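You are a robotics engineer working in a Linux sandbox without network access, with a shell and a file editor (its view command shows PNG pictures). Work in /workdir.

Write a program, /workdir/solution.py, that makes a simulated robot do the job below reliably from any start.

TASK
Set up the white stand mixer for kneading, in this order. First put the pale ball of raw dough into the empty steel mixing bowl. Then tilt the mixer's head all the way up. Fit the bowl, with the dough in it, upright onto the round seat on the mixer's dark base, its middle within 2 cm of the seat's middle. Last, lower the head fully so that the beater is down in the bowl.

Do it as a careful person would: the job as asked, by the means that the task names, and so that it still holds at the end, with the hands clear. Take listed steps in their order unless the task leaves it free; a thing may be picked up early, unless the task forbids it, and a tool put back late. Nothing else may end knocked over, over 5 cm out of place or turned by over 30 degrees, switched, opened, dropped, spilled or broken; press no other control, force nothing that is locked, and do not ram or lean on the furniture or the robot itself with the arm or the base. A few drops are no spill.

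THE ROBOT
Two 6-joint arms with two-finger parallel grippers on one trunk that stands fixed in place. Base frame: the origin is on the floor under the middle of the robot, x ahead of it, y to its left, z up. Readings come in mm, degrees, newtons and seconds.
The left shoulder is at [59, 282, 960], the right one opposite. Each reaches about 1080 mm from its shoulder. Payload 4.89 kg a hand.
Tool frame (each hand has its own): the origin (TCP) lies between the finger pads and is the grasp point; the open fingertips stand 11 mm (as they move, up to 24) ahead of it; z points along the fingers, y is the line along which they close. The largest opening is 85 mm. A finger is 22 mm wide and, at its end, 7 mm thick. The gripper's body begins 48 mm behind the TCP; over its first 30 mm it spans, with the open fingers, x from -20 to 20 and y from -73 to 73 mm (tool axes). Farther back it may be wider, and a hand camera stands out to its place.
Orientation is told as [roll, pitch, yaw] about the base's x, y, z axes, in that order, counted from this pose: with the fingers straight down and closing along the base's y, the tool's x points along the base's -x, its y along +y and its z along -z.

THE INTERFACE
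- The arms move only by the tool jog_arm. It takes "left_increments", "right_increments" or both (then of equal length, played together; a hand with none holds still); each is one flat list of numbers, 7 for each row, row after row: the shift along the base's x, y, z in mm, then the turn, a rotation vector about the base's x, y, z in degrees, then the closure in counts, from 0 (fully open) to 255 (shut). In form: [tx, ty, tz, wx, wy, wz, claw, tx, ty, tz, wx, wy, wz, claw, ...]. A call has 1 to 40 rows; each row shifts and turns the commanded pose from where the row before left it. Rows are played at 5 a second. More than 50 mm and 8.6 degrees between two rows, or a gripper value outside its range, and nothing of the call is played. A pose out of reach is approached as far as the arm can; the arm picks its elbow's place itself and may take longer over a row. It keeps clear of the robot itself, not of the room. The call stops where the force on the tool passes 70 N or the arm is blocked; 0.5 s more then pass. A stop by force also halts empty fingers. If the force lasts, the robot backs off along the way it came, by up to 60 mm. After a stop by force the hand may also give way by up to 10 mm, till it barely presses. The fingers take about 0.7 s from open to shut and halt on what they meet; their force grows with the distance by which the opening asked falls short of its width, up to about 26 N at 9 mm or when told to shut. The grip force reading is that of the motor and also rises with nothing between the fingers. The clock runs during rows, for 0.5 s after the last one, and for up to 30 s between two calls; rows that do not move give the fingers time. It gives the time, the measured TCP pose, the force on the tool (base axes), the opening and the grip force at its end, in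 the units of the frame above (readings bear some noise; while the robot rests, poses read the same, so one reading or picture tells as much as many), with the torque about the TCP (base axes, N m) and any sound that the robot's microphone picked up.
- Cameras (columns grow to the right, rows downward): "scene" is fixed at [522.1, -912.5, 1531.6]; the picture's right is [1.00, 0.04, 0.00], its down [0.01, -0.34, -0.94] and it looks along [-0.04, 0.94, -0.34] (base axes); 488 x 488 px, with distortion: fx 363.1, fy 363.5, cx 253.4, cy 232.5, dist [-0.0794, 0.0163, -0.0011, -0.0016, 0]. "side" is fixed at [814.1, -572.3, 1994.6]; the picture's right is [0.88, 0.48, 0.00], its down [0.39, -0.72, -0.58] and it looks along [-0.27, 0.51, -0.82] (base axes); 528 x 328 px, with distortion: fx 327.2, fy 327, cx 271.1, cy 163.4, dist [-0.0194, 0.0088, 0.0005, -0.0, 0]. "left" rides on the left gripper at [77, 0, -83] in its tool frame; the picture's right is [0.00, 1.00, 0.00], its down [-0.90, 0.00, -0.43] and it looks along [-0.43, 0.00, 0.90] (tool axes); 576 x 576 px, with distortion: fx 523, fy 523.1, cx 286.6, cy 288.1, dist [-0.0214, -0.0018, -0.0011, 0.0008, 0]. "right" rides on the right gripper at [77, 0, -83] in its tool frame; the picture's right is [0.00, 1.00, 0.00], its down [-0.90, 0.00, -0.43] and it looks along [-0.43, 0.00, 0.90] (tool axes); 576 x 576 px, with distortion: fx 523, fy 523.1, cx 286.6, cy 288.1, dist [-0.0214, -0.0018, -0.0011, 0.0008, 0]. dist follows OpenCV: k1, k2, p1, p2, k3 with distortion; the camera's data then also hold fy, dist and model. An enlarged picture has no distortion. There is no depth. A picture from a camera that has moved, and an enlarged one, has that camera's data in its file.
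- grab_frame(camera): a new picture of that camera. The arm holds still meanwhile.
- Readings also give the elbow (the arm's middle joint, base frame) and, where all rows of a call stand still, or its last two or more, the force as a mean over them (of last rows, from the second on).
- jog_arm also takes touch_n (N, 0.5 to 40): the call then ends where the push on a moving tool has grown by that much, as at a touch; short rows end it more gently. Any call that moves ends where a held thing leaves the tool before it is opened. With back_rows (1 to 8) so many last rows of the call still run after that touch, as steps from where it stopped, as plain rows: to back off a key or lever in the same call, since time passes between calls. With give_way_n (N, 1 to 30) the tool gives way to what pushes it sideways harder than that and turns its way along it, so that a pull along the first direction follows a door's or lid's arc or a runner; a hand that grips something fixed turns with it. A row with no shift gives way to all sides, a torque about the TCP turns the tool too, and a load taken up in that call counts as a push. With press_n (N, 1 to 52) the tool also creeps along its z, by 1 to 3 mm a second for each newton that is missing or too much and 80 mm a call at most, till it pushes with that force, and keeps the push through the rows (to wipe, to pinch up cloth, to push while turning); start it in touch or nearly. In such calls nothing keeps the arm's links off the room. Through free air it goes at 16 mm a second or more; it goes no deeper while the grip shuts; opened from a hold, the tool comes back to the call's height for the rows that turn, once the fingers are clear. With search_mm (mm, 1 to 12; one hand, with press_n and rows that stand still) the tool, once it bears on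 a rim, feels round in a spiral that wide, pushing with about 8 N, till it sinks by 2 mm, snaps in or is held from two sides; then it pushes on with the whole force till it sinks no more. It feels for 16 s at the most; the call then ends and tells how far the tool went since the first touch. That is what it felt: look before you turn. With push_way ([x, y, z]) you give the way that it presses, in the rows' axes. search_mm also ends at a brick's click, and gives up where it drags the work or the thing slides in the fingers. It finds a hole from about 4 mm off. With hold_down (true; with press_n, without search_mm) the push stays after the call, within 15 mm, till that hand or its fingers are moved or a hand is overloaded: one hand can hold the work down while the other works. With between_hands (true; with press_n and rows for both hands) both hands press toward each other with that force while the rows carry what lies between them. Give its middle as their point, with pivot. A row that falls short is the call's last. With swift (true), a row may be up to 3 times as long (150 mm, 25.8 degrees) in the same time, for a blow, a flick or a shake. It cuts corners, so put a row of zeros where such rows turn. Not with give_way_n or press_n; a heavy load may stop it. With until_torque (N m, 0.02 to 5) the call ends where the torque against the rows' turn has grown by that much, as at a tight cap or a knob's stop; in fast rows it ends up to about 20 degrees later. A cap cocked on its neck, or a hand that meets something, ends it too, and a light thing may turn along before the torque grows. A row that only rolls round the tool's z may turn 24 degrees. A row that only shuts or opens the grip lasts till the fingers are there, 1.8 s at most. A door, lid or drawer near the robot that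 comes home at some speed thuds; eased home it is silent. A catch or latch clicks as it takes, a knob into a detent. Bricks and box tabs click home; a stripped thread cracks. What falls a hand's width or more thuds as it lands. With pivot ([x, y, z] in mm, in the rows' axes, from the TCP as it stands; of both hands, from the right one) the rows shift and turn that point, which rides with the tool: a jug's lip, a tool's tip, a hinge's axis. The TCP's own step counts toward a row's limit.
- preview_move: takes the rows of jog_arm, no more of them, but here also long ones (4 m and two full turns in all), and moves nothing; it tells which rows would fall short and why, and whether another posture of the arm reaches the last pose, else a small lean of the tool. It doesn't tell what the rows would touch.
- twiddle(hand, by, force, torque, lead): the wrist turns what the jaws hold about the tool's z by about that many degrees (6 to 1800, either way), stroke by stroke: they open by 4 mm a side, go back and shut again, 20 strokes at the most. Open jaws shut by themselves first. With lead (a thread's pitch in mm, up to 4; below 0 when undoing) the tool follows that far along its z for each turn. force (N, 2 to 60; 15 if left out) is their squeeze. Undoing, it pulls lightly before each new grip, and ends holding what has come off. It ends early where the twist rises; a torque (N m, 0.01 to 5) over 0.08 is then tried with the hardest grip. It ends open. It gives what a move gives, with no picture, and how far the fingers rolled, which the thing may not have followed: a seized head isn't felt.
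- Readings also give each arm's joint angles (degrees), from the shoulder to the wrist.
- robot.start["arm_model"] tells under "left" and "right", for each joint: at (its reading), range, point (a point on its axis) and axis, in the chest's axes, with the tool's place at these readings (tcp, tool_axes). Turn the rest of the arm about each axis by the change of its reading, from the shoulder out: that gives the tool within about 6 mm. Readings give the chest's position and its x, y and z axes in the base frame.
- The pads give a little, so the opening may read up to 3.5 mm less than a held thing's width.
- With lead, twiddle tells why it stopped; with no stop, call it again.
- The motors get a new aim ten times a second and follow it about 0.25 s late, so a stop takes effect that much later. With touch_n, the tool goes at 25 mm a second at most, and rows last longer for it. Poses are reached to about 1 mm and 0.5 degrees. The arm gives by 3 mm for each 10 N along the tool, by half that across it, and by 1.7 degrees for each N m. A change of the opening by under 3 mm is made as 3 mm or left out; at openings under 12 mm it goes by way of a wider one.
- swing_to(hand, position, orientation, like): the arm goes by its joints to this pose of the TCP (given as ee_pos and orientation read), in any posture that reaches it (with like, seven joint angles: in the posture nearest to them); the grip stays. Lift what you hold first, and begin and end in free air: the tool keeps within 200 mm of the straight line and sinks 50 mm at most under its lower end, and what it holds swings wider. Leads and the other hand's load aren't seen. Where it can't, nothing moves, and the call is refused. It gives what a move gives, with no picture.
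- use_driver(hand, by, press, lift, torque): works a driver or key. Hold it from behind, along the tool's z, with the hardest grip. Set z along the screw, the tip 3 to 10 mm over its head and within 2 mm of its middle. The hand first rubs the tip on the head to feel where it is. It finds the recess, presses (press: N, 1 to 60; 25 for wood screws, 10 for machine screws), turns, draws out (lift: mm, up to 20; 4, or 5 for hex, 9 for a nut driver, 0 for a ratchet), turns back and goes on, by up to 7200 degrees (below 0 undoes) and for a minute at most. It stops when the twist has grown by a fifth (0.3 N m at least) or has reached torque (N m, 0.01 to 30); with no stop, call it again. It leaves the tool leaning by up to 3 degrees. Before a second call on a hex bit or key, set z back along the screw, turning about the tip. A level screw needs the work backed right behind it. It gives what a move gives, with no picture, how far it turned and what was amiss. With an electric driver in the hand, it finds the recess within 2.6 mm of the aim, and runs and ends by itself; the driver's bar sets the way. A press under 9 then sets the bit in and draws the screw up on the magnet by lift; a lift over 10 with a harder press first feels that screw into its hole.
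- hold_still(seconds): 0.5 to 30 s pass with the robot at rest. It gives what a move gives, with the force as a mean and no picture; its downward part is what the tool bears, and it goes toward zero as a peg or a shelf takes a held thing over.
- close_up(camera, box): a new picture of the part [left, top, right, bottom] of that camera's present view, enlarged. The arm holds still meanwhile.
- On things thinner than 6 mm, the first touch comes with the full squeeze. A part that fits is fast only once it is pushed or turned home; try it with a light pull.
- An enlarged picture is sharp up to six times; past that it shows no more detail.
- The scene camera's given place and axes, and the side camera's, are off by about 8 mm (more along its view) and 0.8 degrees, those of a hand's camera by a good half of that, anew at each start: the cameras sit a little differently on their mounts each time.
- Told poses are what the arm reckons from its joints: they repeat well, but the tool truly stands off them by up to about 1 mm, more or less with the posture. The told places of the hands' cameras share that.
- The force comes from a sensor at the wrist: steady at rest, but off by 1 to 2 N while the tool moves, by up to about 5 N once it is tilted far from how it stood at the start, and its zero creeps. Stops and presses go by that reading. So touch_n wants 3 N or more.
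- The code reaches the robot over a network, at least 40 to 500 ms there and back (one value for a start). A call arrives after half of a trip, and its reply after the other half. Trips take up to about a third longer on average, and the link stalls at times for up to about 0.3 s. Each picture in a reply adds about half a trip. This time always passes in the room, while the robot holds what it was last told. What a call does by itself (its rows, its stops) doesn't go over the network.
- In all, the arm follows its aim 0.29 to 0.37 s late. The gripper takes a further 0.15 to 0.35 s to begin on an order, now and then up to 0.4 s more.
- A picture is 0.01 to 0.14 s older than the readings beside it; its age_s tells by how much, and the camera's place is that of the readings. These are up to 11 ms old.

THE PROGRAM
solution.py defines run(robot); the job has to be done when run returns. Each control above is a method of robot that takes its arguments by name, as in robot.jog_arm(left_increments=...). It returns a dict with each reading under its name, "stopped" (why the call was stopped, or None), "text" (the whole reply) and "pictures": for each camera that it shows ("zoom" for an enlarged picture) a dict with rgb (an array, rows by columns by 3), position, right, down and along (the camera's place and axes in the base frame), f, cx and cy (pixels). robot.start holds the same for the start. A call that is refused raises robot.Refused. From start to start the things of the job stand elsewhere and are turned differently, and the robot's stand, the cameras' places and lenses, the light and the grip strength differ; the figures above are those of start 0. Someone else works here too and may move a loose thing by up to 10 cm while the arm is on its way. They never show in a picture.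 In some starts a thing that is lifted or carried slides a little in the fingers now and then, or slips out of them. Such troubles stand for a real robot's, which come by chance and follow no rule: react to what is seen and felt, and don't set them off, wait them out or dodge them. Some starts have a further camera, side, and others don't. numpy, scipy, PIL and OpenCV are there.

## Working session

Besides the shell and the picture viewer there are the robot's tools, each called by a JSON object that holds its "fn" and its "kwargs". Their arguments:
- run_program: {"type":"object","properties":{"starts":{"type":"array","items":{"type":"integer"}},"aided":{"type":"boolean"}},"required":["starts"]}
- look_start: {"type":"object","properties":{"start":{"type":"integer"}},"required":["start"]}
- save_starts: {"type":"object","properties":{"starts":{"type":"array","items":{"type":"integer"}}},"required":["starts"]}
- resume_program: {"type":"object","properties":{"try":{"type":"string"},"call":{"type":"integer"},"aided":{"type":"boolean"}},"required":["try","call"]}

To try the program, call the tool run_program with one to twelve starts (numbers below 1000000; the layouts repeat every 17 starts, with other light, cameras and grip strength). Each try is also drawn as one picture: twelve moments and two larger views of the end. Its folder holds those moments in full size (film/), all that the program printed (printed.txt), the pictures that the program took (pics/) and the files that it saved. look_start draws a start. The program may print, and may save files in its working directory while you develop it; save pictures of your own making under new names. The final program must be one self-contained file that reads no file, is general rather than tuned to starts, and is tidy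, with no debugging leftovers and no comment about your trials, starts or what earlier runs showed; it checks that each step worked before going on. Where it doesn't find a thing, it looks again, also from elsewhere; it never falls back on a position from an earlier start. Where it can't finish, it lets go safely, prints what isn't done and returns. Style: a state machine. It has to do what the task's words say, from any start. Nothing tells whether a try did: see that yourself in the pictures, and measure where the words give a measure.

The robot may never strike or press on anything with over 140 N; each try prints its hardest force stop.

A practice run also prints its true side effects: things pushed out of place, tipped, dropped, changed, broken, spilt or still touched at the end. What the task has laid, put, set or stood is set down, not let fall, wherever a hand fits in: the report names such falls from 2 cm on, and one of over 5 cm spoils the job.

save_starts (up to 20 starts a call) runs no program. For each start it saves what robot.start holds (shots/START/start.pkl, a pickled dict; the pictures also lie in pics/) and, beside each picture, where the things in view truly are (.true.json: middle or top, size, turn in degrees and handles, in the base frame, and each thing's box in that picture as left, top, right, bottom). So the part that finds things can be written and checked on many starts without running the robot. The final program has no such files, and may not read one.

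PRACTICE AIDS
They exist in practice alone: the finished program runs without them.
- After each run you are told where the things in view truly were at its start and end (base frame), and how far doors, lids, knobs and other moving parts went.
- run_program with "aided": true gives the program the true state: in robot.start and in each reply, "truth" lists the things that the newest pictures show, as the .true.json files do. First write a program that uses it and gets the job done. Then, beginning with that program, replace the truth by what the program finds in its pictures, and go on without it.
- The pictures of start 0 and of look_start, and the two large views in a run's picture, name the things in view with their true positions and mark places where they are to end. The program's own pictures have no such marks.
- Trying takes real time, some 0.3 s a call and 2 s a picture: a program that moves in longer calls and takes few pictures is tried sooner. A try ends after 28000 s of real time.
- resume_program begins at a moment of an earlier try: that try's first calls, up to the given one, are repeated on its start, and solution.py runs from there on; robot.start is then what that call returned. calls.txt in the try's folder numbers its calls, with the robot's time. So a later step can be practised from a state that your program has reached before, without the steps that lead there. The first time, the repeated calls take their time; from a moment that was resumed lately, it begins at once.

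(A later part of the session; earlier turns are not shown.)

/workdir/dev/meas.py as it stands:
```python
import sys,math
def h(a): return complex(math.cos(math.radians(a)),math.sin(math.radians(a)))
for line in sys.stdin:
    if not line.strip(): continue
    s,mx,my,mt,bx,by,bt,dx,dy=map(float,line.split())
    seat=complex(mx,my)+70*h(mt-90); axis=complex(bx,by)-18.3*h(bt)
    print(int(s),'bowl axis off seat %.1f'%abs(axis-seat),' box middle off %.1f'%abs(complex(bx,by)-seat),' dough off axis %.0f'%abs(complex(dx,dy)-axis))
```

View /workdir/runs/023_start234563/film.png

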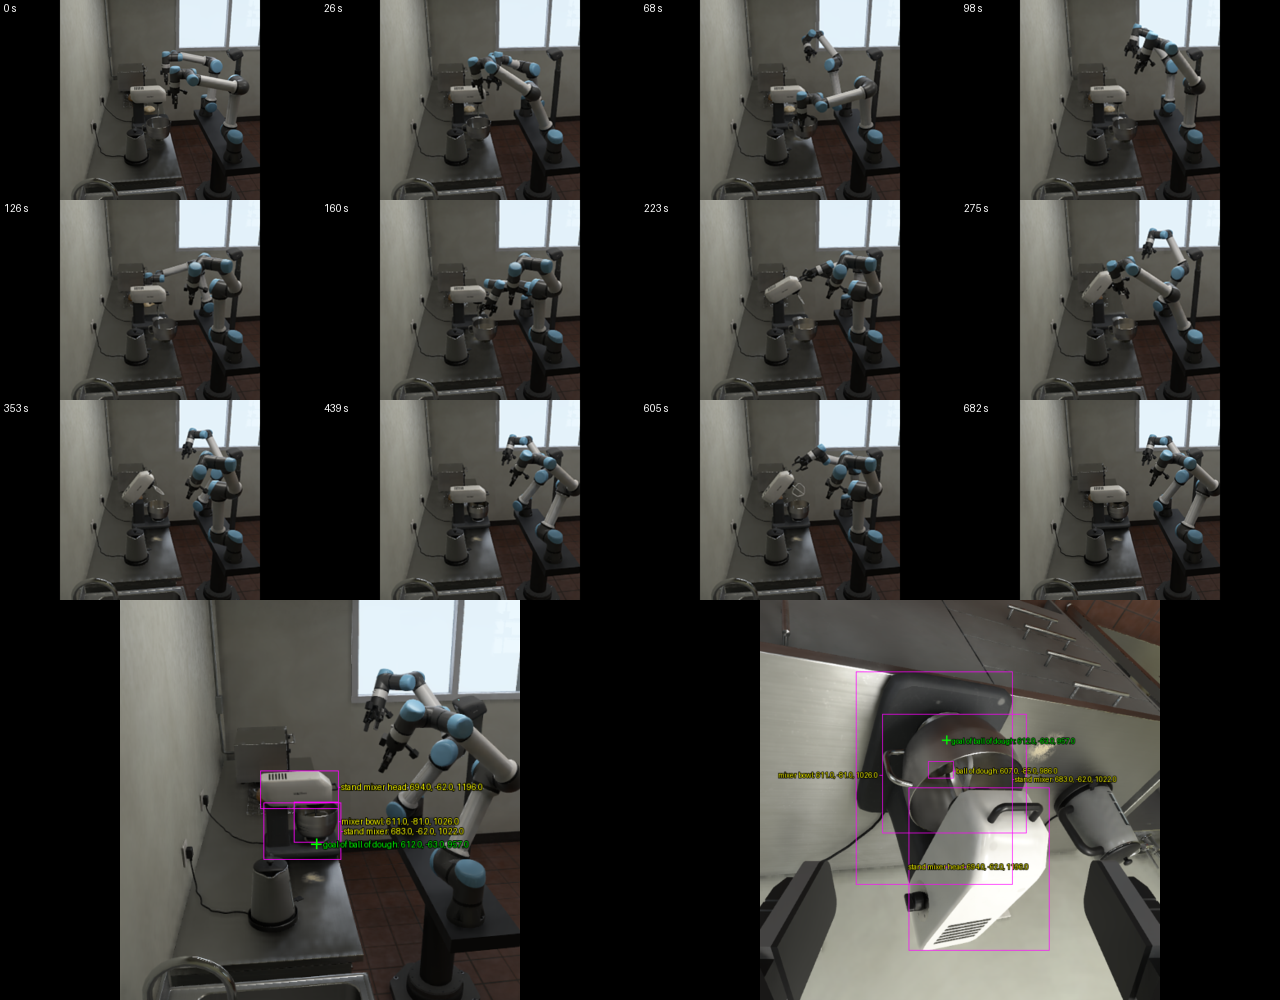

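{"fn": "run_program", "kwargs": {"starts": [234569,234570,234571,234572,234573,234574,234575,234576], "aided": false}}

```text
start 234569: the program ran to its end; ended at 430 s after 217 calls; force stops 0; side effects: none; picture: runs/024_start234569/film.png
truly, at the start (base frame, mm): ball of dough middle [680.0, -400.0, 929.0]; stand mixer head middle [940.0, -190.0, 1196.0], turned to -0.0 degrees (shut 0.0, open 50.0); mixer bowl middle [776.0, 143.0, 985.0], turned 0.0 degrees; stand mixer middle [939.0, -179.0, 1022.0], turned -175.0 degrees; kettle lid middle [819.0, 435.0, 1125.0], turned to -0.0 degrees (shut 0.0, open 82.0); stand mixer speed dial middle [875.0, -271.0, 1198.0], turned to 0.0 degrees (shut 0.0, open 120.0); kettle switch middle [721.0, 383.0, 948.0], turned to 0.0 degrees (shut 0.0, open 14.0); kettle middle [818.0, 407.0, 1024.0], turned -90.0 degrees
truly, at the end (base frame, mm): ball of dough middle [925.0, -106.0, 983.0]; stand mixer head middle [940.0, -190.0, 1197.0], turned to 0.7 degrees (shut 0.0, open 50.0); mixer bowl middle [944.0, -108.0, 1026.0], turned 1.0 degrees; stand mixer middle [939.0, -179.0, 1022.0], turned -175.0 degrees; stand mixer speed dial middle [875.0, -271.0, 1199.0], turned to 0.0 degrees (shut 0.0, open 120.0); kettle lid middle [819.0, 435.0, 1125.0], turned to -0.0 degrees (shut 0.0, open 82.0)
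truly, parts that move: stand mixer head turns from 0 (shut) to 50 (open) degrees: -0 at the start, -0 to 50 on the way, 0.7 at the end; kettle lid turns from 0 (shut) to 82 (open) degrees: -0 at the start, -0 to -0 on the way, -0 at the end; stand mixer speed dial turns from 0 (shut) to 120 (open) degrees: 0 at the start, 0 to 0 on the way, 0 at the end; kettle switch turns from 0 (shut) to 14 (open) degrees: 0 at the start, 0 to 0 on the way, 0 at the end; stand mixer beater turns from 0 (shut) to 180 (open) degrees: 0 at the start, -63.9 to 0.1 on the way, -63.9 at the end; top oven counter drawer slides from 0 (shut) to 475 (open) mm: 0 at the start, 0 to 0 on the way, 0 at the end; second oven counter drawer slides from 0 (shut) to 475 (open) mm: 0 at the start, 0 to 0 on the way, 0 at the end
Done: the dough is in the bowl, the bowl on its seat and the head down.

start 234570: the program ran to its end; ended at 464 s after 274 calls; force stops 0; side effects: none; picture: runs/024_start234570/film.png
truly, at the start (base frame, mm): ball of dough middle [680.0, -350.0, 929.0]; mixer bowl top [670.0, 195.0, 916.0], turned 0.0 degrees; stand mixer head middle [736.0, -95.0, 1196.0], turned to -0.0 degrees (shut 0.0, open 50.0); mixer bowl middle [688.0, 195.0, 985.0], turned 0.0 degrees; stand mixer middle [726.0, -92.0, 1022.0], turned -105.0 degrees; stand mixer speed dial middle [789.0, -185.0, 1198.0], turned to 0.0 degrees (shut 0.0, open 120.0); stand mixer beater middle [659.0, -74.0, 1041.0], turned to 0.0 degrees (shut 0.0, open 180.0); kettle switch middle [721.0, 433.0, 948.0], turned to 0.0 degrees (shut 0.0, open 14.0); kettle lid middle [819.0, 485.0, 1125.0], turned to -0.0 degrees (shut 0.0, open 82.0); kettle middle [818.0, 457.0, 1024.0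], turned -90.0 degrees
truly, at the end (base frame, mm): ball of dough middle [668.0, -80.0, 985.0]; stand mixer head middle [737.0, -95.0, 1197.0], turned to 0.5 degrees (shut 0.0, open 50.0); mixer bowl middle [662.0, -83.0, 1026.0], turned -102.0 degrees; stand mixer middle [726.0, -92.0, 1022.0], turned -105.0 degrees
truly, parts that move: stand mixer head turns from 0 (shut) to 50 (open) degrees: -0 at the start, -0 to 50 on the way, 0.5 at the end; stand mixer speed dial turns from 0 (shut) to 120 (open) degrees: 0 at the start, 0 to 0 on the way, 0 at the end; stand mixer beater turns from 0 (shut) to 180 (open) degrees: 0 at the start, 0 to 15.5 on the way, 8.8 at the end; kettle switch turns from 0 (shut) to 14 (open) degrees: 0 at the start, 0 to 0 on the way, 0 at the end; kettle lid turns from 0 (shut) to 82 (open) degrees: -0 at the start, -0 to -0 on the way, -0 at the end; top oven counter drawer slides from 0 (shut) to 475 (open) mm: 0 at the start, 0 to 0 on the way, 0 at the end; second oven counter drawer slides from 0 (shut) to 475 (open) mm: 0 at the start, 0 to 0 on the way, 0 at the end
Done: the dough is in the bowl, the bowl on its seat and the head down.

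start 234571: the program ran to its end; ended at 474 s after 224 calls; force stops 0; side effects: none; picture: runs/024_start234571/film.png
truly, at the start (base frame, mm): ball of dough middle [680.0, -450.0, 929.0]; mixer bowl top [631.0, 76.0, 916.0], turned 0.0 degrees; stand mixer head middle [916.0, -128.0, 1196.0], turned to -0.0 degrees (shut 0.0, open 50.0); mixer bowl middle [649.0, 76.0, 985.0], turned 0.0 degrees; stand mixer middle [916.0, -117.0, 1022.0], turned 178.0 degrees; stand mixer speed dial middle [840.0, -199.0, 1198.0], turned to 0.0 degrees (shut 0.0, open 120.0); kettle lid middle [819.0, 385.0, 1125.0], turned to -0.0 degrees (shut 0.0, open 82.0); kettle switch middle [721.0, 333.0, 948.0], turned to 0.0 degrees (shut 0.0, open 14.0); kettle middle [818.0, 357.0, 1024.0], turned -90.0 degrees; kettle base middle [818.0, 388.0, 921.0], turned -90.0 degrees
truly, at the end (base frame, mm): ball of dough middle [927.0, -53.0, 984.0]; mixer bowl top [915.0, -51.0, 957.0], turned 3.0 degrees; stand mixer head middle [916.0, -128.0, 1197.0], turned to 0.6 degrees (shut 0.0, open 50.0); mixer bowl middle [933.0, -50.0, 1026.0], turned 3.0 degrees; stand mixer middle [916.0, -117.0, 1022.0], turned 178.0 degrees; stand mixer speed dial middle [840.0, -199.0, 1198.0], turned to 0.0 degrees (shut 0.0, open 120.0); kettle lid middle [819.0, 385.0, 1125.0], turned to -0.0 degrees (shut 0.0, open 82.0)
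truly, parts that move: stand mixer head turns from 0 (shut) to 50 (open) degrees: -0 at the start, -0 to 50 on the way, 0.6 at the end; stand mixer speed dial turns from 0 (shut) to 120 (open) degrees: 0 at the start, 0 to 0 on the way, 0 at the end; kettle lid turns from 0 (shut) to 82 (open) degrees: -0 at the start, -0 to -0 on the way, -0 at the end; kettle switch turns from 0 (shut) to 14 (open) degrees: 0 at the start, 0 to 0 on the way, 0 at the end; stand mixer beater turns from 0 (shut) to 180 (open) degrees: 0 at the start, 0 to 27.7 on the way, 25.9 at the end; top oven counter drawer slides from 0 (shut) to 475 (open) mm: 0 at the start, 0 to 0 on the way, 0 at the end; second oven counter drawer slides from 0 (shut) to 475 (open) mm: 0 at the start, 0 to 0 on the way, 0 at the end
Done: the dough is in the bowl, the bowl on its seat and the head down.

start 234572: the program ran to its end; ended at 359 s after 227 calls; force stops 0; side effects: none; picture: runs/024_start234572/film.png
truly, at the start (base frame, mm): ball of dough middle [680.0, -350.0, 929.0]; mixer bowl top [642.0, 235.0, 916.0], turned 0.0 degrees; stand mixer head middle [901.0, -71.0, 1196.0], turned to -0.0 degrees (shut 0.0, open 50.0); mixer bowl middle [660.0, 235.0, 985.0], turned 0.0 degrees; stand mixer middle [891.0, -67.0, 1022.0], turned -111.0 degrees; kettle switch middle [721.0, 433.0, 948.0], turned to 0.0 degrees (shut 0.0, open 14.0); kettle lid middle [819.0, 485.0, 1125.0], turned to -0.0 degrees (shut 0.0, open 82.0); kettle middle [818.0, 457.0, 1024.0], turned -90.0 degrees; stand mixer beater middle [826.0, -42.0, 1041.0], turned to -0.0 degrees (shut 0.0, open 180.0); stand mixer speed dial middle [944.0, -166.0, 1198.0], turned to 0.0 degrees (shut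 0.0, open 120.0)
truly, at the end (base frame, mm): ball of dough middle [817.0, -38.0, 980.0]; stand mixer head middle [902.0, -71.0, 1198.0], turned to 1.0 degrees (shut 0.0, open 50.0); mixer bowl middle [828.0, -28.0, 1026.0], turned 61.0 degrees; stand mixer middle [891.0, -67.0, 1022.0], turned -111.0 degrees; kettle lid middle [819.0, 485.0, 1125.0], turned to -0.0 degrees (shut 0.0, open 82.0)
truly, parts that move: stand mixer head turns from 0 (shut) to 50 (open) degrees: -0 at the start, -0 to 50 on the way, 1 at the end; kettle switch turns from 0 (shut) to 14 (open) degrees: 0 at the start, 0 to 0 on the way, 0 at the end; kettle lid turns from 0 (shut) to 82 (open) degrees: -0 at the start, -0 to -0 on the way, -0 at the end; stand mixer beater turns from 0 (shut) to 180 (open) degrees: -0 at the start, -64.2 to 0.1 on the way, -64.2 at the end; stand mixer speed dial turns from 0 (shut) to 120 (open) degrees: 0 at the start, 0 to 0 on the way, 0 at the end; top oven counter drawer slides from 0 (shut) to 475 (open) mm: 0 at the start, 0 to 0 on the way, 0 at the end; second oven counter drawer slides from 0 (shut) to 475 (open) mm: 0 at the start, 0 to 0 on the way, 0 at the end
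Done: the dough is in the bowl, the bowl on its seat and the head down.

start 234573: the program ran to its end; ended at 350 s after 216 calls; force stops 0; side effects: none; picture: runs/024_start234573/film.png
truly, at the start (base frame, mm): ball of dough middle [730.0, -350.0, 929.0]; mixer bowl top [697.0, 235.0, 916.0], turned 0.0 degrees; stand mixer head middle [826.0, -73.0, 1196.0], turned to -0.0 degrees (shut 0.0, open 50.0); mixer bowl middle [715.0, 235.0, 985.0], turned 0.0 degrees; stand mixer middle [815.0, -75.0, 1022.0], turned -78.0 degrees; stand mixer beater middle [747.0, -89.0, 1041.0], turned to 0.0 degrees (shut 0.0, open 180.0); kettle switch middle [771.0, 433.0, 948.0], turned to 0.0 degrees (shut 0.0, open 14.0); kettle lid middle [869.0, 485.0, 1125.0], turned to -0.0 degrees (shut 0.0, open 82.0); stand mixer speed dial middle [913.0, -129.0, 1198.0], turned to 0.0 degrees (shut 0.0, open 120.0)
truly, at the end (base frame, mm): ball of dough middle [771.0, -83.0, 986.0]; mixer bowl top [748.0, -80.0, 957.0], turned -72.0 degrees; stand mixer head middle [826.0, -73.0, 1196.0], turned to 0.3 degrees (shut 0.0, open 50.0); mixer bowl middle [753.0, -98.0, 1026.0], turned -72.0 degrees; stand mixer middle [815.0, -75.0, 1022.0], turned -78.0 degrees
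truly, parts that move: stand mixer head turns from 0 (shut) to 50 (open) degrees: -0 at the start, -0 to 50 on the way, 0.3 at the end; stand mixer beater turns from 0 (shut) to 180 (open) degrees: 0 at the start, 0 to 5.3 on the way, 5.3 at the end; kettle switch turns from 0 (shut) to 14 (open) degrees: 0 at the start, 0 to 0 on the way, 0 at the end; kettle lid turns from 0 (shut) to 82 (open) degrees: -0 at the start, -0 to -0 on the way, -0 at the end; stand mixer speed dial turns from 0 (shut) to 120 (open) degrees: 0 at the start, 0 to 0 on the way, 0 at the end; top oven counter drawer slides from 0 (shut) to 475 (open) mm: 0 at the start, 0 to 0 on the way, 0 at the end; second oven counter drawer slides from 0 (shut) to 475 (open) mm: 0 at the start, 0 to 0 on the way, 0 at the end
Done: the dough is in the bowl, the bowl on its seat and the head down.

start 234574: the program ran to its end; ended at 601 s after 362 calls; force stops 0; side effects: none; picture: runs/024_start234574/film.png
truly, at the start (base frame, mm): ball of dough middle [680.0, -350.0, 929.0]; mixer bowl top [626.0, 204.0, 916.0], turned 0.0 degrees; stand mixer head middle [960.0, 9.0, 1196.0], turned to -0.0 degrees (shut 0.0, open 50.0); mixer bowl middle [644.0, 204.0, 985.0], turned 0.0 degrees; stand mixer middle [958.0, 20.0, 1022.0], turned -172.0 degrees; kettle switch middle [721.0, 433.0, 948.0], turned to 0.0 degrees (shut 0.0, open 14.0); kettle lid middle [819.0, 485.0, 1125.0], turned to -0.0 degrees (shut 0.0, open 82.0); kettle middle [818.0, 457.0, 1024.0], turned -90.0 degrees; stand mixer speed dial middle [898.0, -74.0, 1198.0], turned to 0.0 degrees (shut 0.0, open 120.0)
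truly, at the end (base frame, mm): ball of dough middle [958.0, 73.0, 985.0]; mixer bowl top [944.0, 77.0, 957.0], turned -22.0 degrees; stand mixer head middle [960.0, 9.0, 1196.0], turned to 0.3 degrees (shut 0.0, open 50.0); mixer bowl middle [961.0, 70.0, 1026.0], turned -22.0 degrees; stand mixer middle [958.0, 20.0, 1022.0], turned -172.0 degrees; kettle lid middle [819.0, 485.0, 1125.0], turned to -0.0 degrees (shut 0.0, open 82.0); stand mixer speed dial middle [898.0, -74.0, 1198.0], turned to 0.0 degrees (shut 0.0, open 120.0); kettle middle [818.0, 457.0, 1024.0], turned -90.0 degrees
truly, parts that move: stand mixer head turns from 0 (shut) to 50 (open) degrees: -0 at the start, -0 to 50 on the way, 0.3 at the end; kettle switch turns from 0 (shut) to 14 (open) degrees: 0 at the start, 0 to 0 on the way, 0 at the end; kettle lid turns from 0 (shut) to 82 (open) degrees: -0 at the start, -0 to -0 on the way, -0 at the end; stand mixer speed dial turns from 0 (shut) to 120 (open) degrees: 0 at the start, 0 to 0 on the way, 0 at the end; stand mixer beater turns from 0 (shut) to 180 (open) degrees: 0 at the start, 0 to 34.5 on the way, 34.4 at the end; top oven counter drawer slides from 0 (shut) to 475 (open) mm: 0 at the start, 0 to 0 on the way, 0 at the end; second oven counter drawer slides from 0 (shut) to 475 (open) mm: 0 at the start, 0 to 0 on the way, 0 at the end
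Done: the dough is in the bowl, the bowl on its seat and the head down.

start 234575: the program ran to its end; ended at 369 s after 219 calls; force stops 0; side effects: none; picture: runs/024_start234575/film.png
truly, at the start (base frame, mm): ball of dough middle [680.0, -450.0, 929.0]; stand mixer head middle [827.0, -206.0, 1196.0], turned to -0.0 degrees (shut 0.0, open 50.0); mixer bowl middle [761.0, 125.0, 985.0], turned 0.0 degrees; stand mixer middle [817.0, -201.0, 1022.0], turned -116.0 degrees; kettle lid middle [819.0, 385.0, 1125.0], turned to -0.0 degrees (shut 0.0, open 82.0); kettle switch middle [721.0, 333.0, 948.0], turned to 0.0 degrees (shut 0.0, open 14.0); kettle middle [818.0, 357.0, 1024.0], turned -90.0 degrees; kettle base middle [818.0, 388.0, 921.0], turned -90.0 degrees
truly, at the end (base frame, mm): ball of dough middle [770.0, -166.0, 984.0]; mixer bowl top [748.0, -172.0, 957.0], turned 47.0 degrees; stand mixer head middle [827.0, -206.0, 1197.0], turned to 0.7 degrees (shut 0.0, open 50.0); mixer bowl middle [761.0, -159.0, 1026.0], turned 47.0 degrees; stand mixer middle [817.0, -201.0, 1022.0], turned -116.0 degrees
truly, parts that move: stand mixer head turns from 0 (shut) to 50 (open) degrees: -0 at the start, -0 to 50 on the way, 0.7 at the end; kettle lid turns from 0 (shut) to 82 (open) degrees: -0 at the start, -0 to -0 on the way, -0 at the end; kettle switch turns from 0 (shut) to 14 (open) degrees: 0 at the start, 0 to 0 on the way, 0 at the end; stand mixer speed dial turns from 0 (shut) to 120 (open) degrees: 0 at the start, 0 to 0 on the way, 0 at the end; stand mixer beater turns from 0 (shut) to 180 (open) degrees: 0 at the start, -0.1 to 12.7 on the way, 12.7 at the end; top oven counter drawer slides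 from 0 (shut) to 475 (open) mm: 0 at the start, 0 to 0 on the way, 0 at the end; second oven counter drawer slides from 0 (shut) to 475 (open) mm: 0 at the start, 0 to 0 on the way, 0 at the end
Done: the dough is in the bowl, the bowl on its seat and the head down.

start 234576: the program ran to its end; ended at 395 s after 224 calls; force stops 0; side effects: none; picture: runs/024_start234576/film.png
truly, at the start (base frame, mm): ball of dough middle [680.0, -400.0, 929.0]; mixer bowl top [626.0, 170.0, 916.0], turned 0.0 degrees; stand mixer head middle [948.0, -111.0, 1196.0], turned to -0.0 degrees (shut 0.0, open 50.0); mixer bowl middle [644.0, 170.0, 985.0], turned 0.0 degrees; stand mixer middle [937.0, -112.0, 1022.0], turned -87.0 degrees; kettle lid middle [819.0, 435.0, 1125.0], turned to -0.0 degrees (shut 0.0, open 82.0); kettle switch middle [721.0, 383.0, 948.0], turned to 0.0 degrees (shut 0.0, open 14.0); kettle middle [818.0, 407.0, 1024.0], turned -90.0 degrees; stand mixer beater middle [867.0, -116.0, 1041.0], turned to 0.0 degrees (shut 0.0, open 180.0)
truly, at the end (base frame, mm): ball of dough middle [849.0, -110.0, 984.0]; mixer bowl top [832.0, -112.0, 957.0], turned -91.0 degrees; stand mixer head middle [919.0, -117.0, 1197.0], turned to 0.4 degrees (shut 0.0, open 50.0); mixer bowl middle [832.0, -130.0, 1026.0], turned -91.0 degrees; stand mixer middle [908.0, -117.0, 1022.0], turned -90.0 degrees; kettle lid middle [819.0, 435.0, 1125.0], turned to -0.0 degrees (shut 0.0, open 82.0)
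truly, parts that move: stand mixer head turns from 0 (shut) to 50 (open) degrees: -0 at the start, -0 to 50 on the way, 0.4 at the end; kettle lid turns from 0 (shut) to 82 (open) degrees: -0 at the start, -0 to -0 on the way, -0 at the end; kettle switch turns from 0 (shut) to 14 (open) degrees: 0 at the start, 0 to 0 on the way, 0 at the end; stand mixer beater turns from 0 (shut) to 180 (open) degrees: 0 at the start, -17.2 to 60 on the way, 58.1 at the end; top oven counter drawer slides from 0 (shut) to 475 (open) mm: 0 at the start, 0 to 0 on the way, 0 at the end; second oven counter drawer slides from 0 (shut) to 475 (open) mm: 0 at the start, 0 to 0 on the way, 0 at the end; stand mixer speed dial turns from 0 (shut) to 120 (open) degrees: 0 at the start, 0 to 0 on the way, 0 at the end
Done: the dough is in the bowl, the bowl on its seat and the head down.
```

```bash
cd /workdir && cmp solution.py dev/final_v3.py && python dev/meas.py <<'EOF'
234569 939 -179 -175 944 -108 1 925 -106
234570 726 -92 -105 662 -83 -102 668 -80
234571 916 -117 178 933 -50 3 927 -53
234572 891 -67 -111 828 -28 61 817 -38
234573 815 -75 -78 753 -98 -72 771 -83
234574 958 20 -172 961 70 -22 958 73
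234575 817 -201 -116 761 -159 47 770 -166
234576 908 -117 -90 832 -130 -91 849 -110
EOF
for d in runs/024_*; do echo "$d: $(cat $d/printed.txt | tr '\n' '|')"; done; head -5 runs/024_start234574/calls.txt
```

```text
234569 bowl axis off seat 7.3  box middle off 11.2  dough off axis 2
234570 bowl axis off seat 11.5  box middle off 9.8  dough off axis 15
234571 bowl axis off seat 5.4  box middle off 14.9  dough off axis 12
234572 bowl axis off seat 6.8  box middle off 14.1  dough off axis 6
234573 bowl axis off seat 9.0  box middle off 10.6  dough off axis 24
234574 bowl axis off seat 13.2  box middle off 23.1  dough off axis 14
234575 bowl axis off seat 5.9  box middle off 13.3  dough off axis 22
234576 bowl axis off seat 7.8  box middle off 14.3  dough off axis 17
runs/024_start234569: Done: the dough is in the bowl, the bowl on its seat and the head down.|
runs/024_start234570: Done: the dough is in the bowl, the bowl on its seat and the head down.|
runs/024_start234571: Done: the dough is in the bowl, the bowl on its seat and the head down.|
runs/024_start234572: Done: the dough is in the bowl, the bowl on its seat and the head down.|
runs/024_start234573: Done: the dough is in the bowl, the bowl on its seat and the head down.|
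runs/024_start234574: Done: the dough is in the bowl, the bowl on its seat and the head down.|
runs/024_start234575: Done: the dough is in the bowl, the bowl on its seat and the head down.|
runs/024_start234576: Done: the dough is in the bowl, the bowl on its seat and the head down.|
1 0.1 s preview_move
2 2.9 s jog_arm
3 3.0 s grab_frame
4 3.2 s preview_move
5 5.9 s jog_arm
```

View /workdir/runs/024_start234574/film.png

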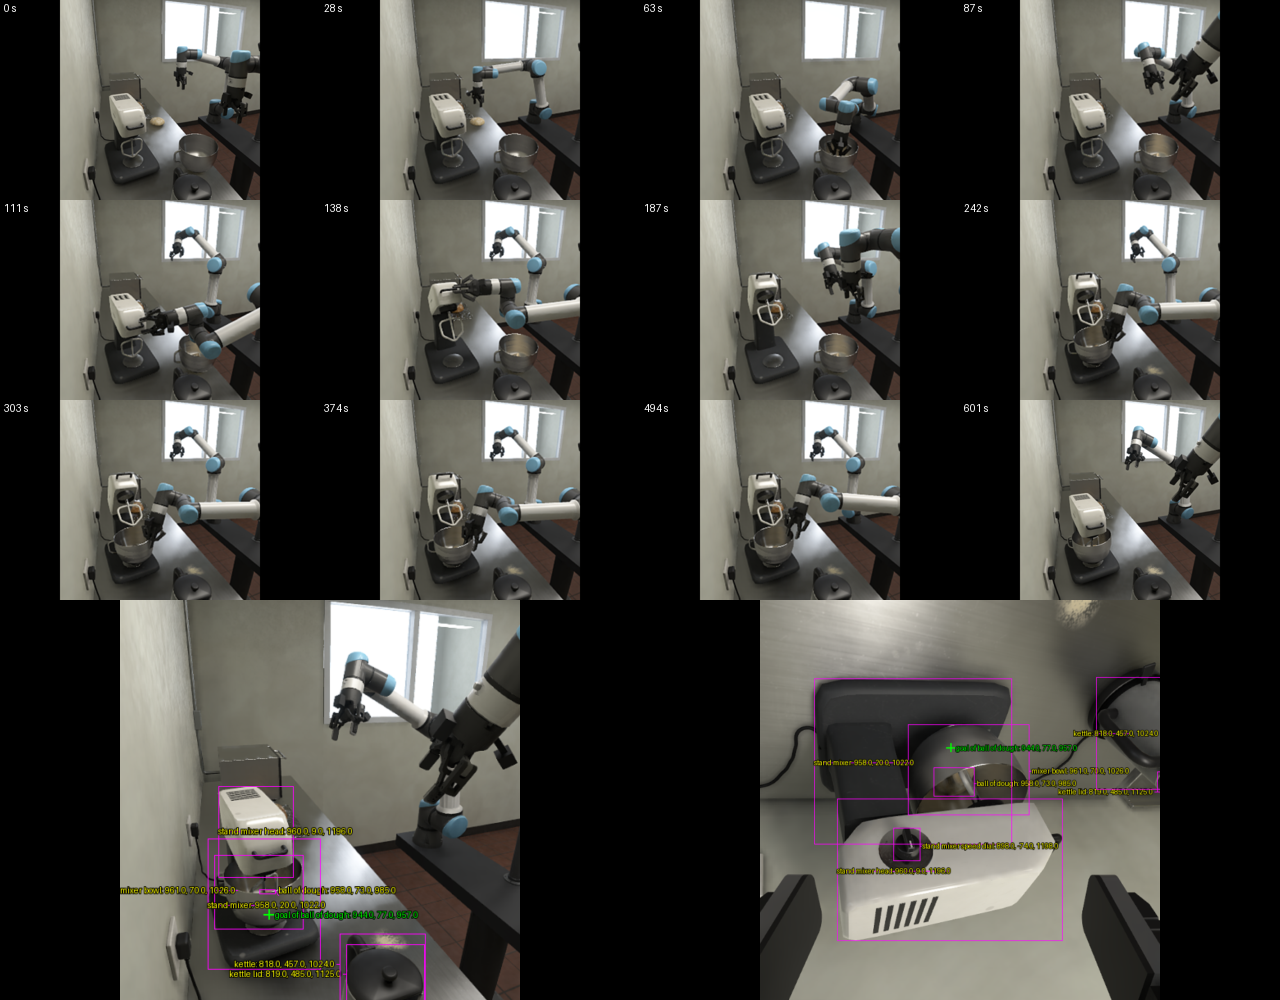

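View /workdir/runs/023_start234561/film.png

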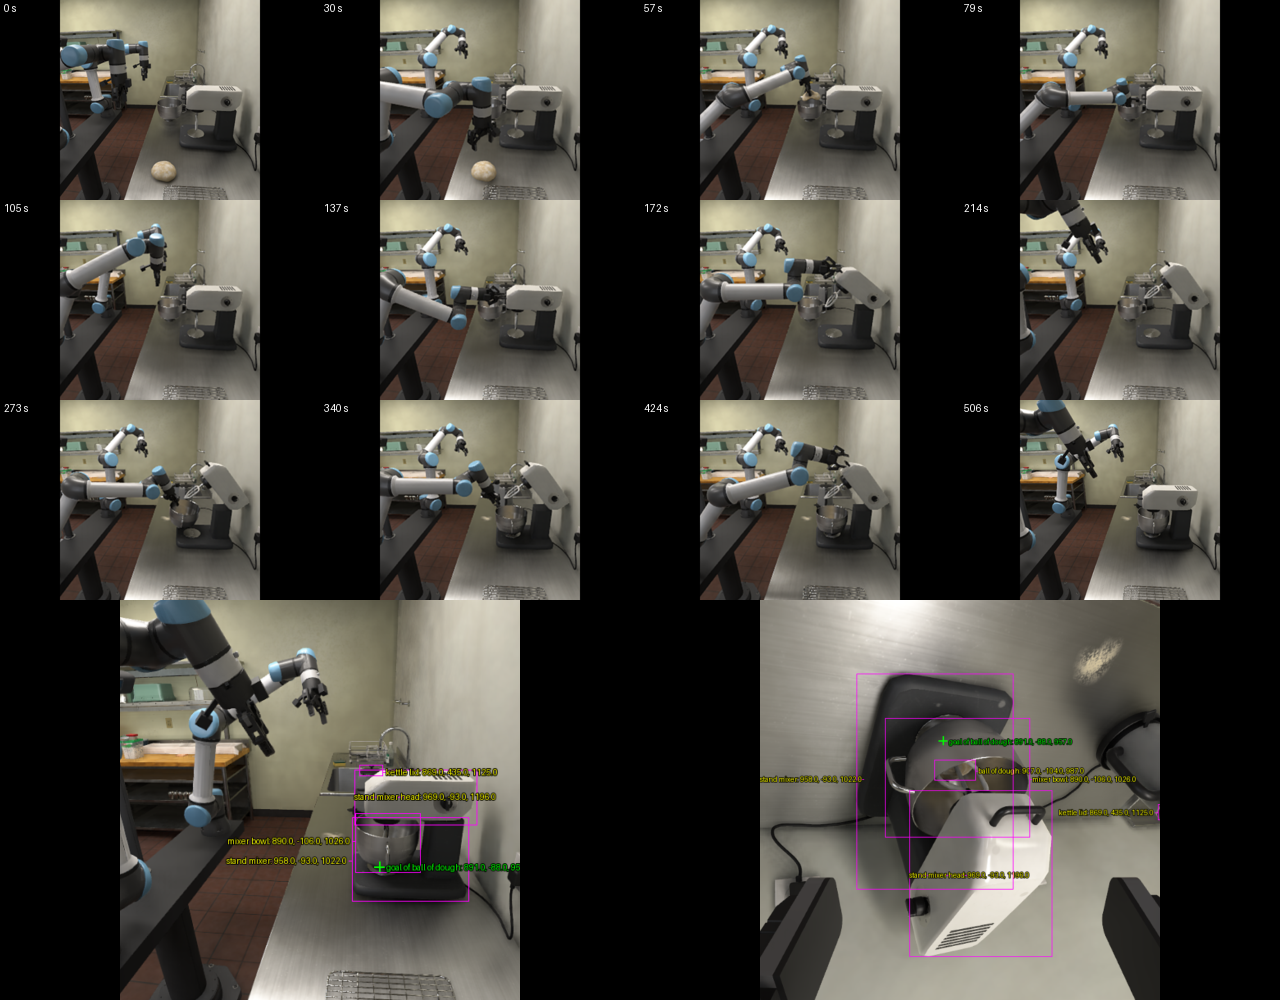

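```bash
cd /workdir && for d in runs/023_* runs/024_*; do s=${d##*start}; echo "$s layout $((s%17)) calls $(wc -l < $d/calls.txt) pictures $(grep -c grab_frame $d/calls.txt)"; done; ls runs/024_start234574/pics | grep png | head -8; grep -nE 'note\(|open\(|truth|pickle|import os' solution.py; grep -n '#' solution.py | grep -v -- '-----' | cut -c1-150; python - <<'EOF'
from PIL import Image
import glob
fs=sorted(glob.glob('/workdir/runs/024_start234574/pics/*.png'))
fs=[f for f in fs if 'left' in f or 'side' in f or 'scene' in f][:6]
print(fs)
W=Image.new('RGB',(576*3,576*2))
for i,f in enumerate(fs): W.paste(Image.open(f).convert('RGB'),(576*(i%3),576*(i//3)))
W.save('/workdir/dev/first_views_234574.png')
EOF
```

```text
234560 layout 11 calls 227 pictures 25
234561 layout 12 calls 267 pictures 30
234562 layout 13 calls 244 pictures 30
234563 layout 14 calls 440 pictures 50
234564 layout 15 calls 219 pictures 25
234565 layout 16 calls 270 pictures 34
234566 layout 0 calls 217 pictures 25
234567 layout 1 calls 220 pictures 25
234568 layout 2 calls 231 pictures 25
234569 layout 3 calls 217 pictures 25
234570 layout 4 calls 274 pictures 34
234571 layout 5 calls 224 pictures 25
234572 layout 6 calls 227 pictures 25
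234573 layout 7 calls 216 pictures 25
234574 layout 8 calls 362 pictures 45
234575 layout 9 calls 219 pictures 25
234576 layout 10 calls 224 pictures 25
000_left.png
000_right.png
000_scene.png
000_side.png
003_right.png
007_right.png
010_left.png
014_left.png
19:# A hand's camera in the tool's axes: its place, and its right, down and viewing directions as columns.
23:# The counter.
28:# The mixer, in its own axes: forward, sideways, and up from the counter.
34:# The bowl: its wall as (radius, height), and its ear, the loop handle, likewise.
153:# The right upper arm's middle line while that hand is parked, and how far the robot keeps the left arm from it.
321:# The beater drags the bowl back a little as it comes down, so the bowl is set ahead of the seat's middle.
324:# The least clearance of a way that is planned, of one that has to do, and of one that has been begun.
802:    Solid("body", DARK, slab(-172, 172, 124, 25.5, (5.5, 23.5)), slab(-162, 162, 114, 25.5, (35.5,))),  # base
803:    Solid("body", LIGHT, disc([70, 0, 36], 55.3), disc([70, 0, 38], 55.3)),  # seat
804:    Solid("body", DARK, slab(-156.5, -39, 54.5, 9, (36,)), slab(-150.5, -39, 53, 9, (223,))),  # column
807:                                   (135.5, 53, 230.5), (112.5, 62, 233.5)])),  # shell
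808:    Solid("head", DARK, *(disc([70, 0, height], 44, count=12) for height in (206.5, 229))),  # beater's collar
809:    Solid("head", DARK, *(disc([-86, side, 287], 33.5, X, Z, 12) for side in (60, 65))),  # dial
810:    Solid("head", DARK, mirrored(disc(GRIP_BAR + 30 * Y, 5, X, Z, 8))),  # grip bar and its two legs
1391:# Rounds of the left camera's place, target and spin for a survey; the right camera's are mirrored.
1396:# Rounds of the left and right camera's side, rise and distance as seen from a thing.
1401:# A thing that is seen this near to its place still stands there.
1572:# Pushed harder than this at its upper stop, the mixer would tip; at the lower one the dough has to yield.
1577:# How far the bowl may be off the seat's middle when it has just been set down, and at the end.
1581:# A load is stopped at this push, and a thing that is seen this far from its place has been moved.
1584:# A thing that weighs less than this on the hand has not come clear of the ground.
1659:    # -- states
1718:    # -- the dough
1765:    # -- the head
1823:    # -- the bowl
1861:    # -- holding and letting go
['/workdir/runs/024_start234574/pics/000_left.png', '/workdir/runs/024_start234574/pics/000_scene.png', '/workdir/runs/024_start234574/pics/000_side.png', '/workdir/runs/024_start234574/pics/010_left.png', '/workdir/runs/024_start234574/pics/014_left.png', '/workdir/runs/024_start234574/pics/035_left.png']
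```

View /workdir/dev/first_views_234574.png

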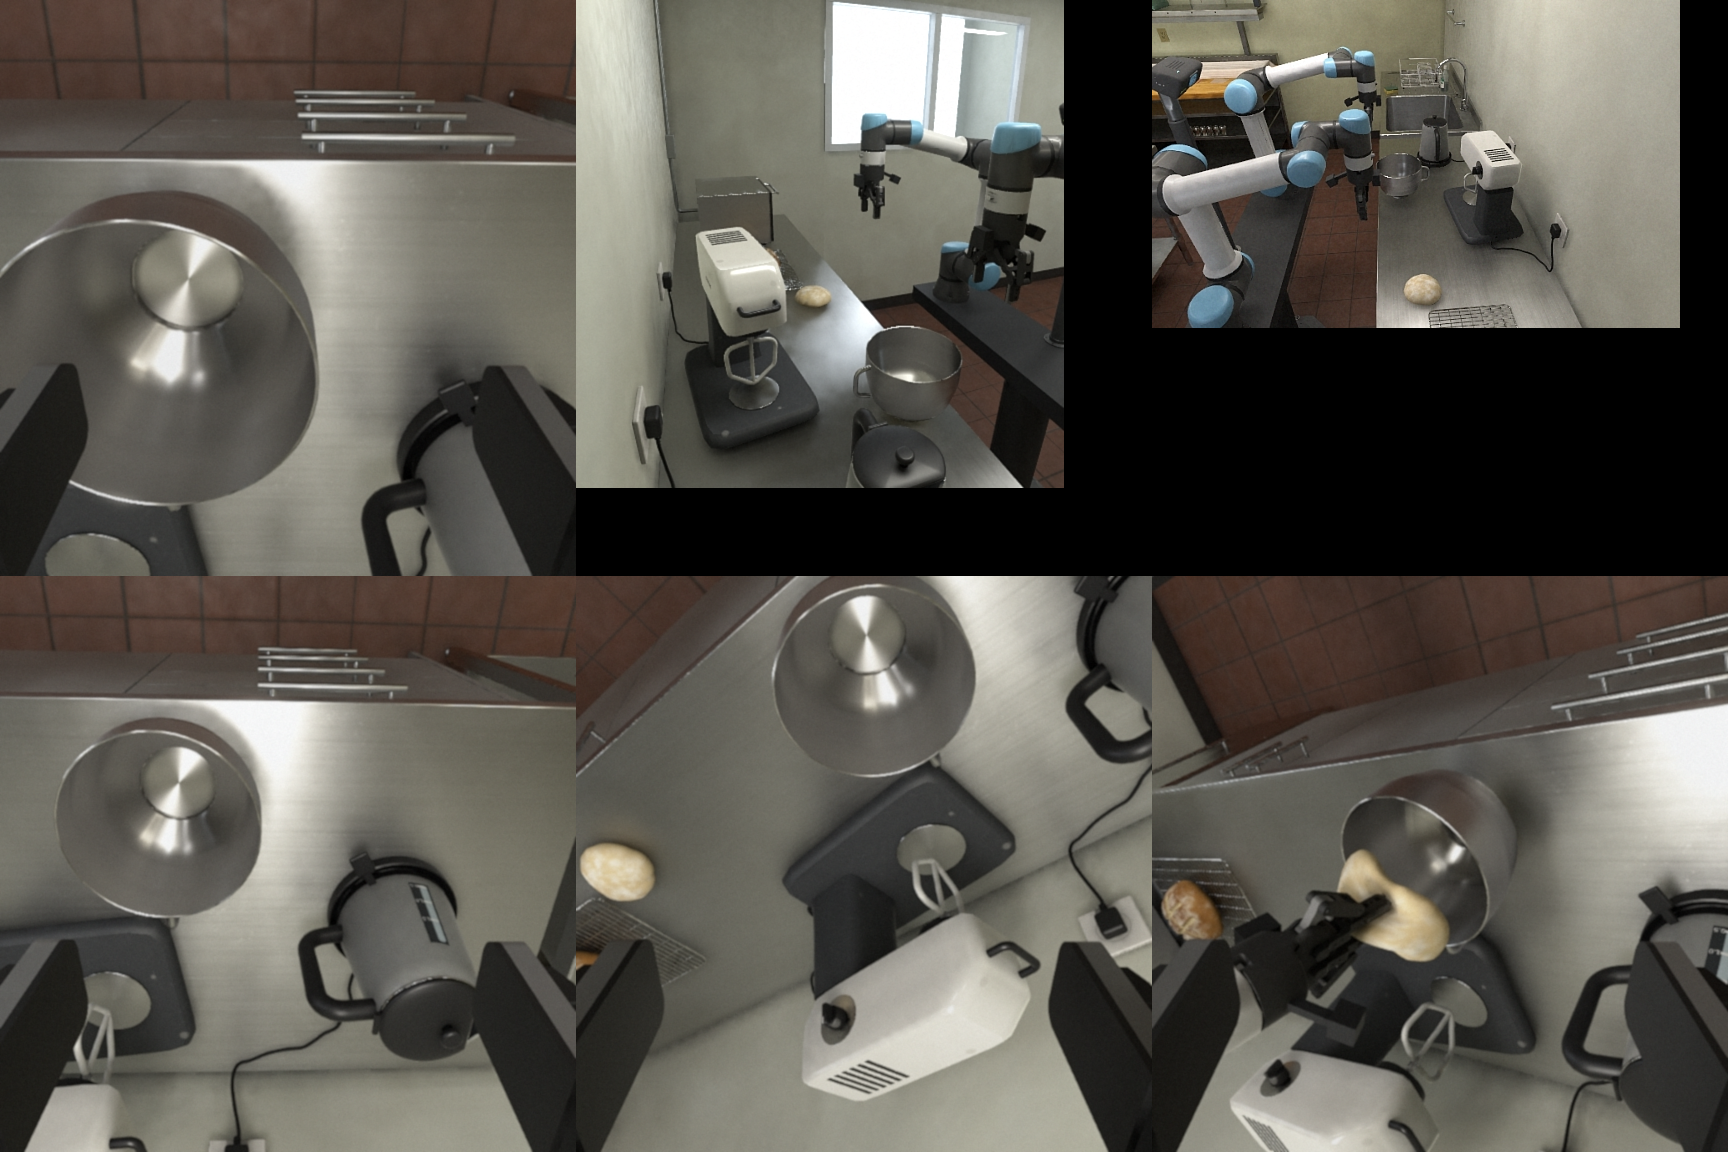

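```bash
cd /workdir && for s in 234561 234562 234564; do echo $s; ls runs/023_start$s/pics | grep png | sed 's/.png//' | tr '\n' ' '; echo; done; cmp solution.py runs/024_start234576/solution.py && echo "solution.py is the tested version"
```

```text
234561
000_left 000_right 000_scene 000_side 003_right 007_right 010_left 014_left 021_right 036_left 058_right 062_left 066_left 069_right 077_left 078_right 139_right 143_left 146_left 150_right 157_left 158_right 171_left 196_right 200_left 206_left 207_right 218_left 242_right 246_left 252_left 253_right 307_right 310_left 
234562
000_left 000_right 000_scene 000_side 003_left 007_left 010_right 014_right 021_right 035_left 048_right 052_left 055_left 059_right 068_left 069_right 129_right 133_left 136_left 140_right 147_left 148_right 161_left 177_right 180_left 187_left 188_right 199_left 213_right 216_left 223_left 224_right 281_right 284_left 
234564
000_left 000_right 000_scene 000_side 003_left 007_left 010_right 014_right 021_right 035_left 054_right 058_left 062_left 065_right 073_left 074_right 137_right 141_left 144_left 148_right 155_left 156_right 168_left 182_right 185_left 192_left 193_right 253_right 256_left 
solution.py is the tested version
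```

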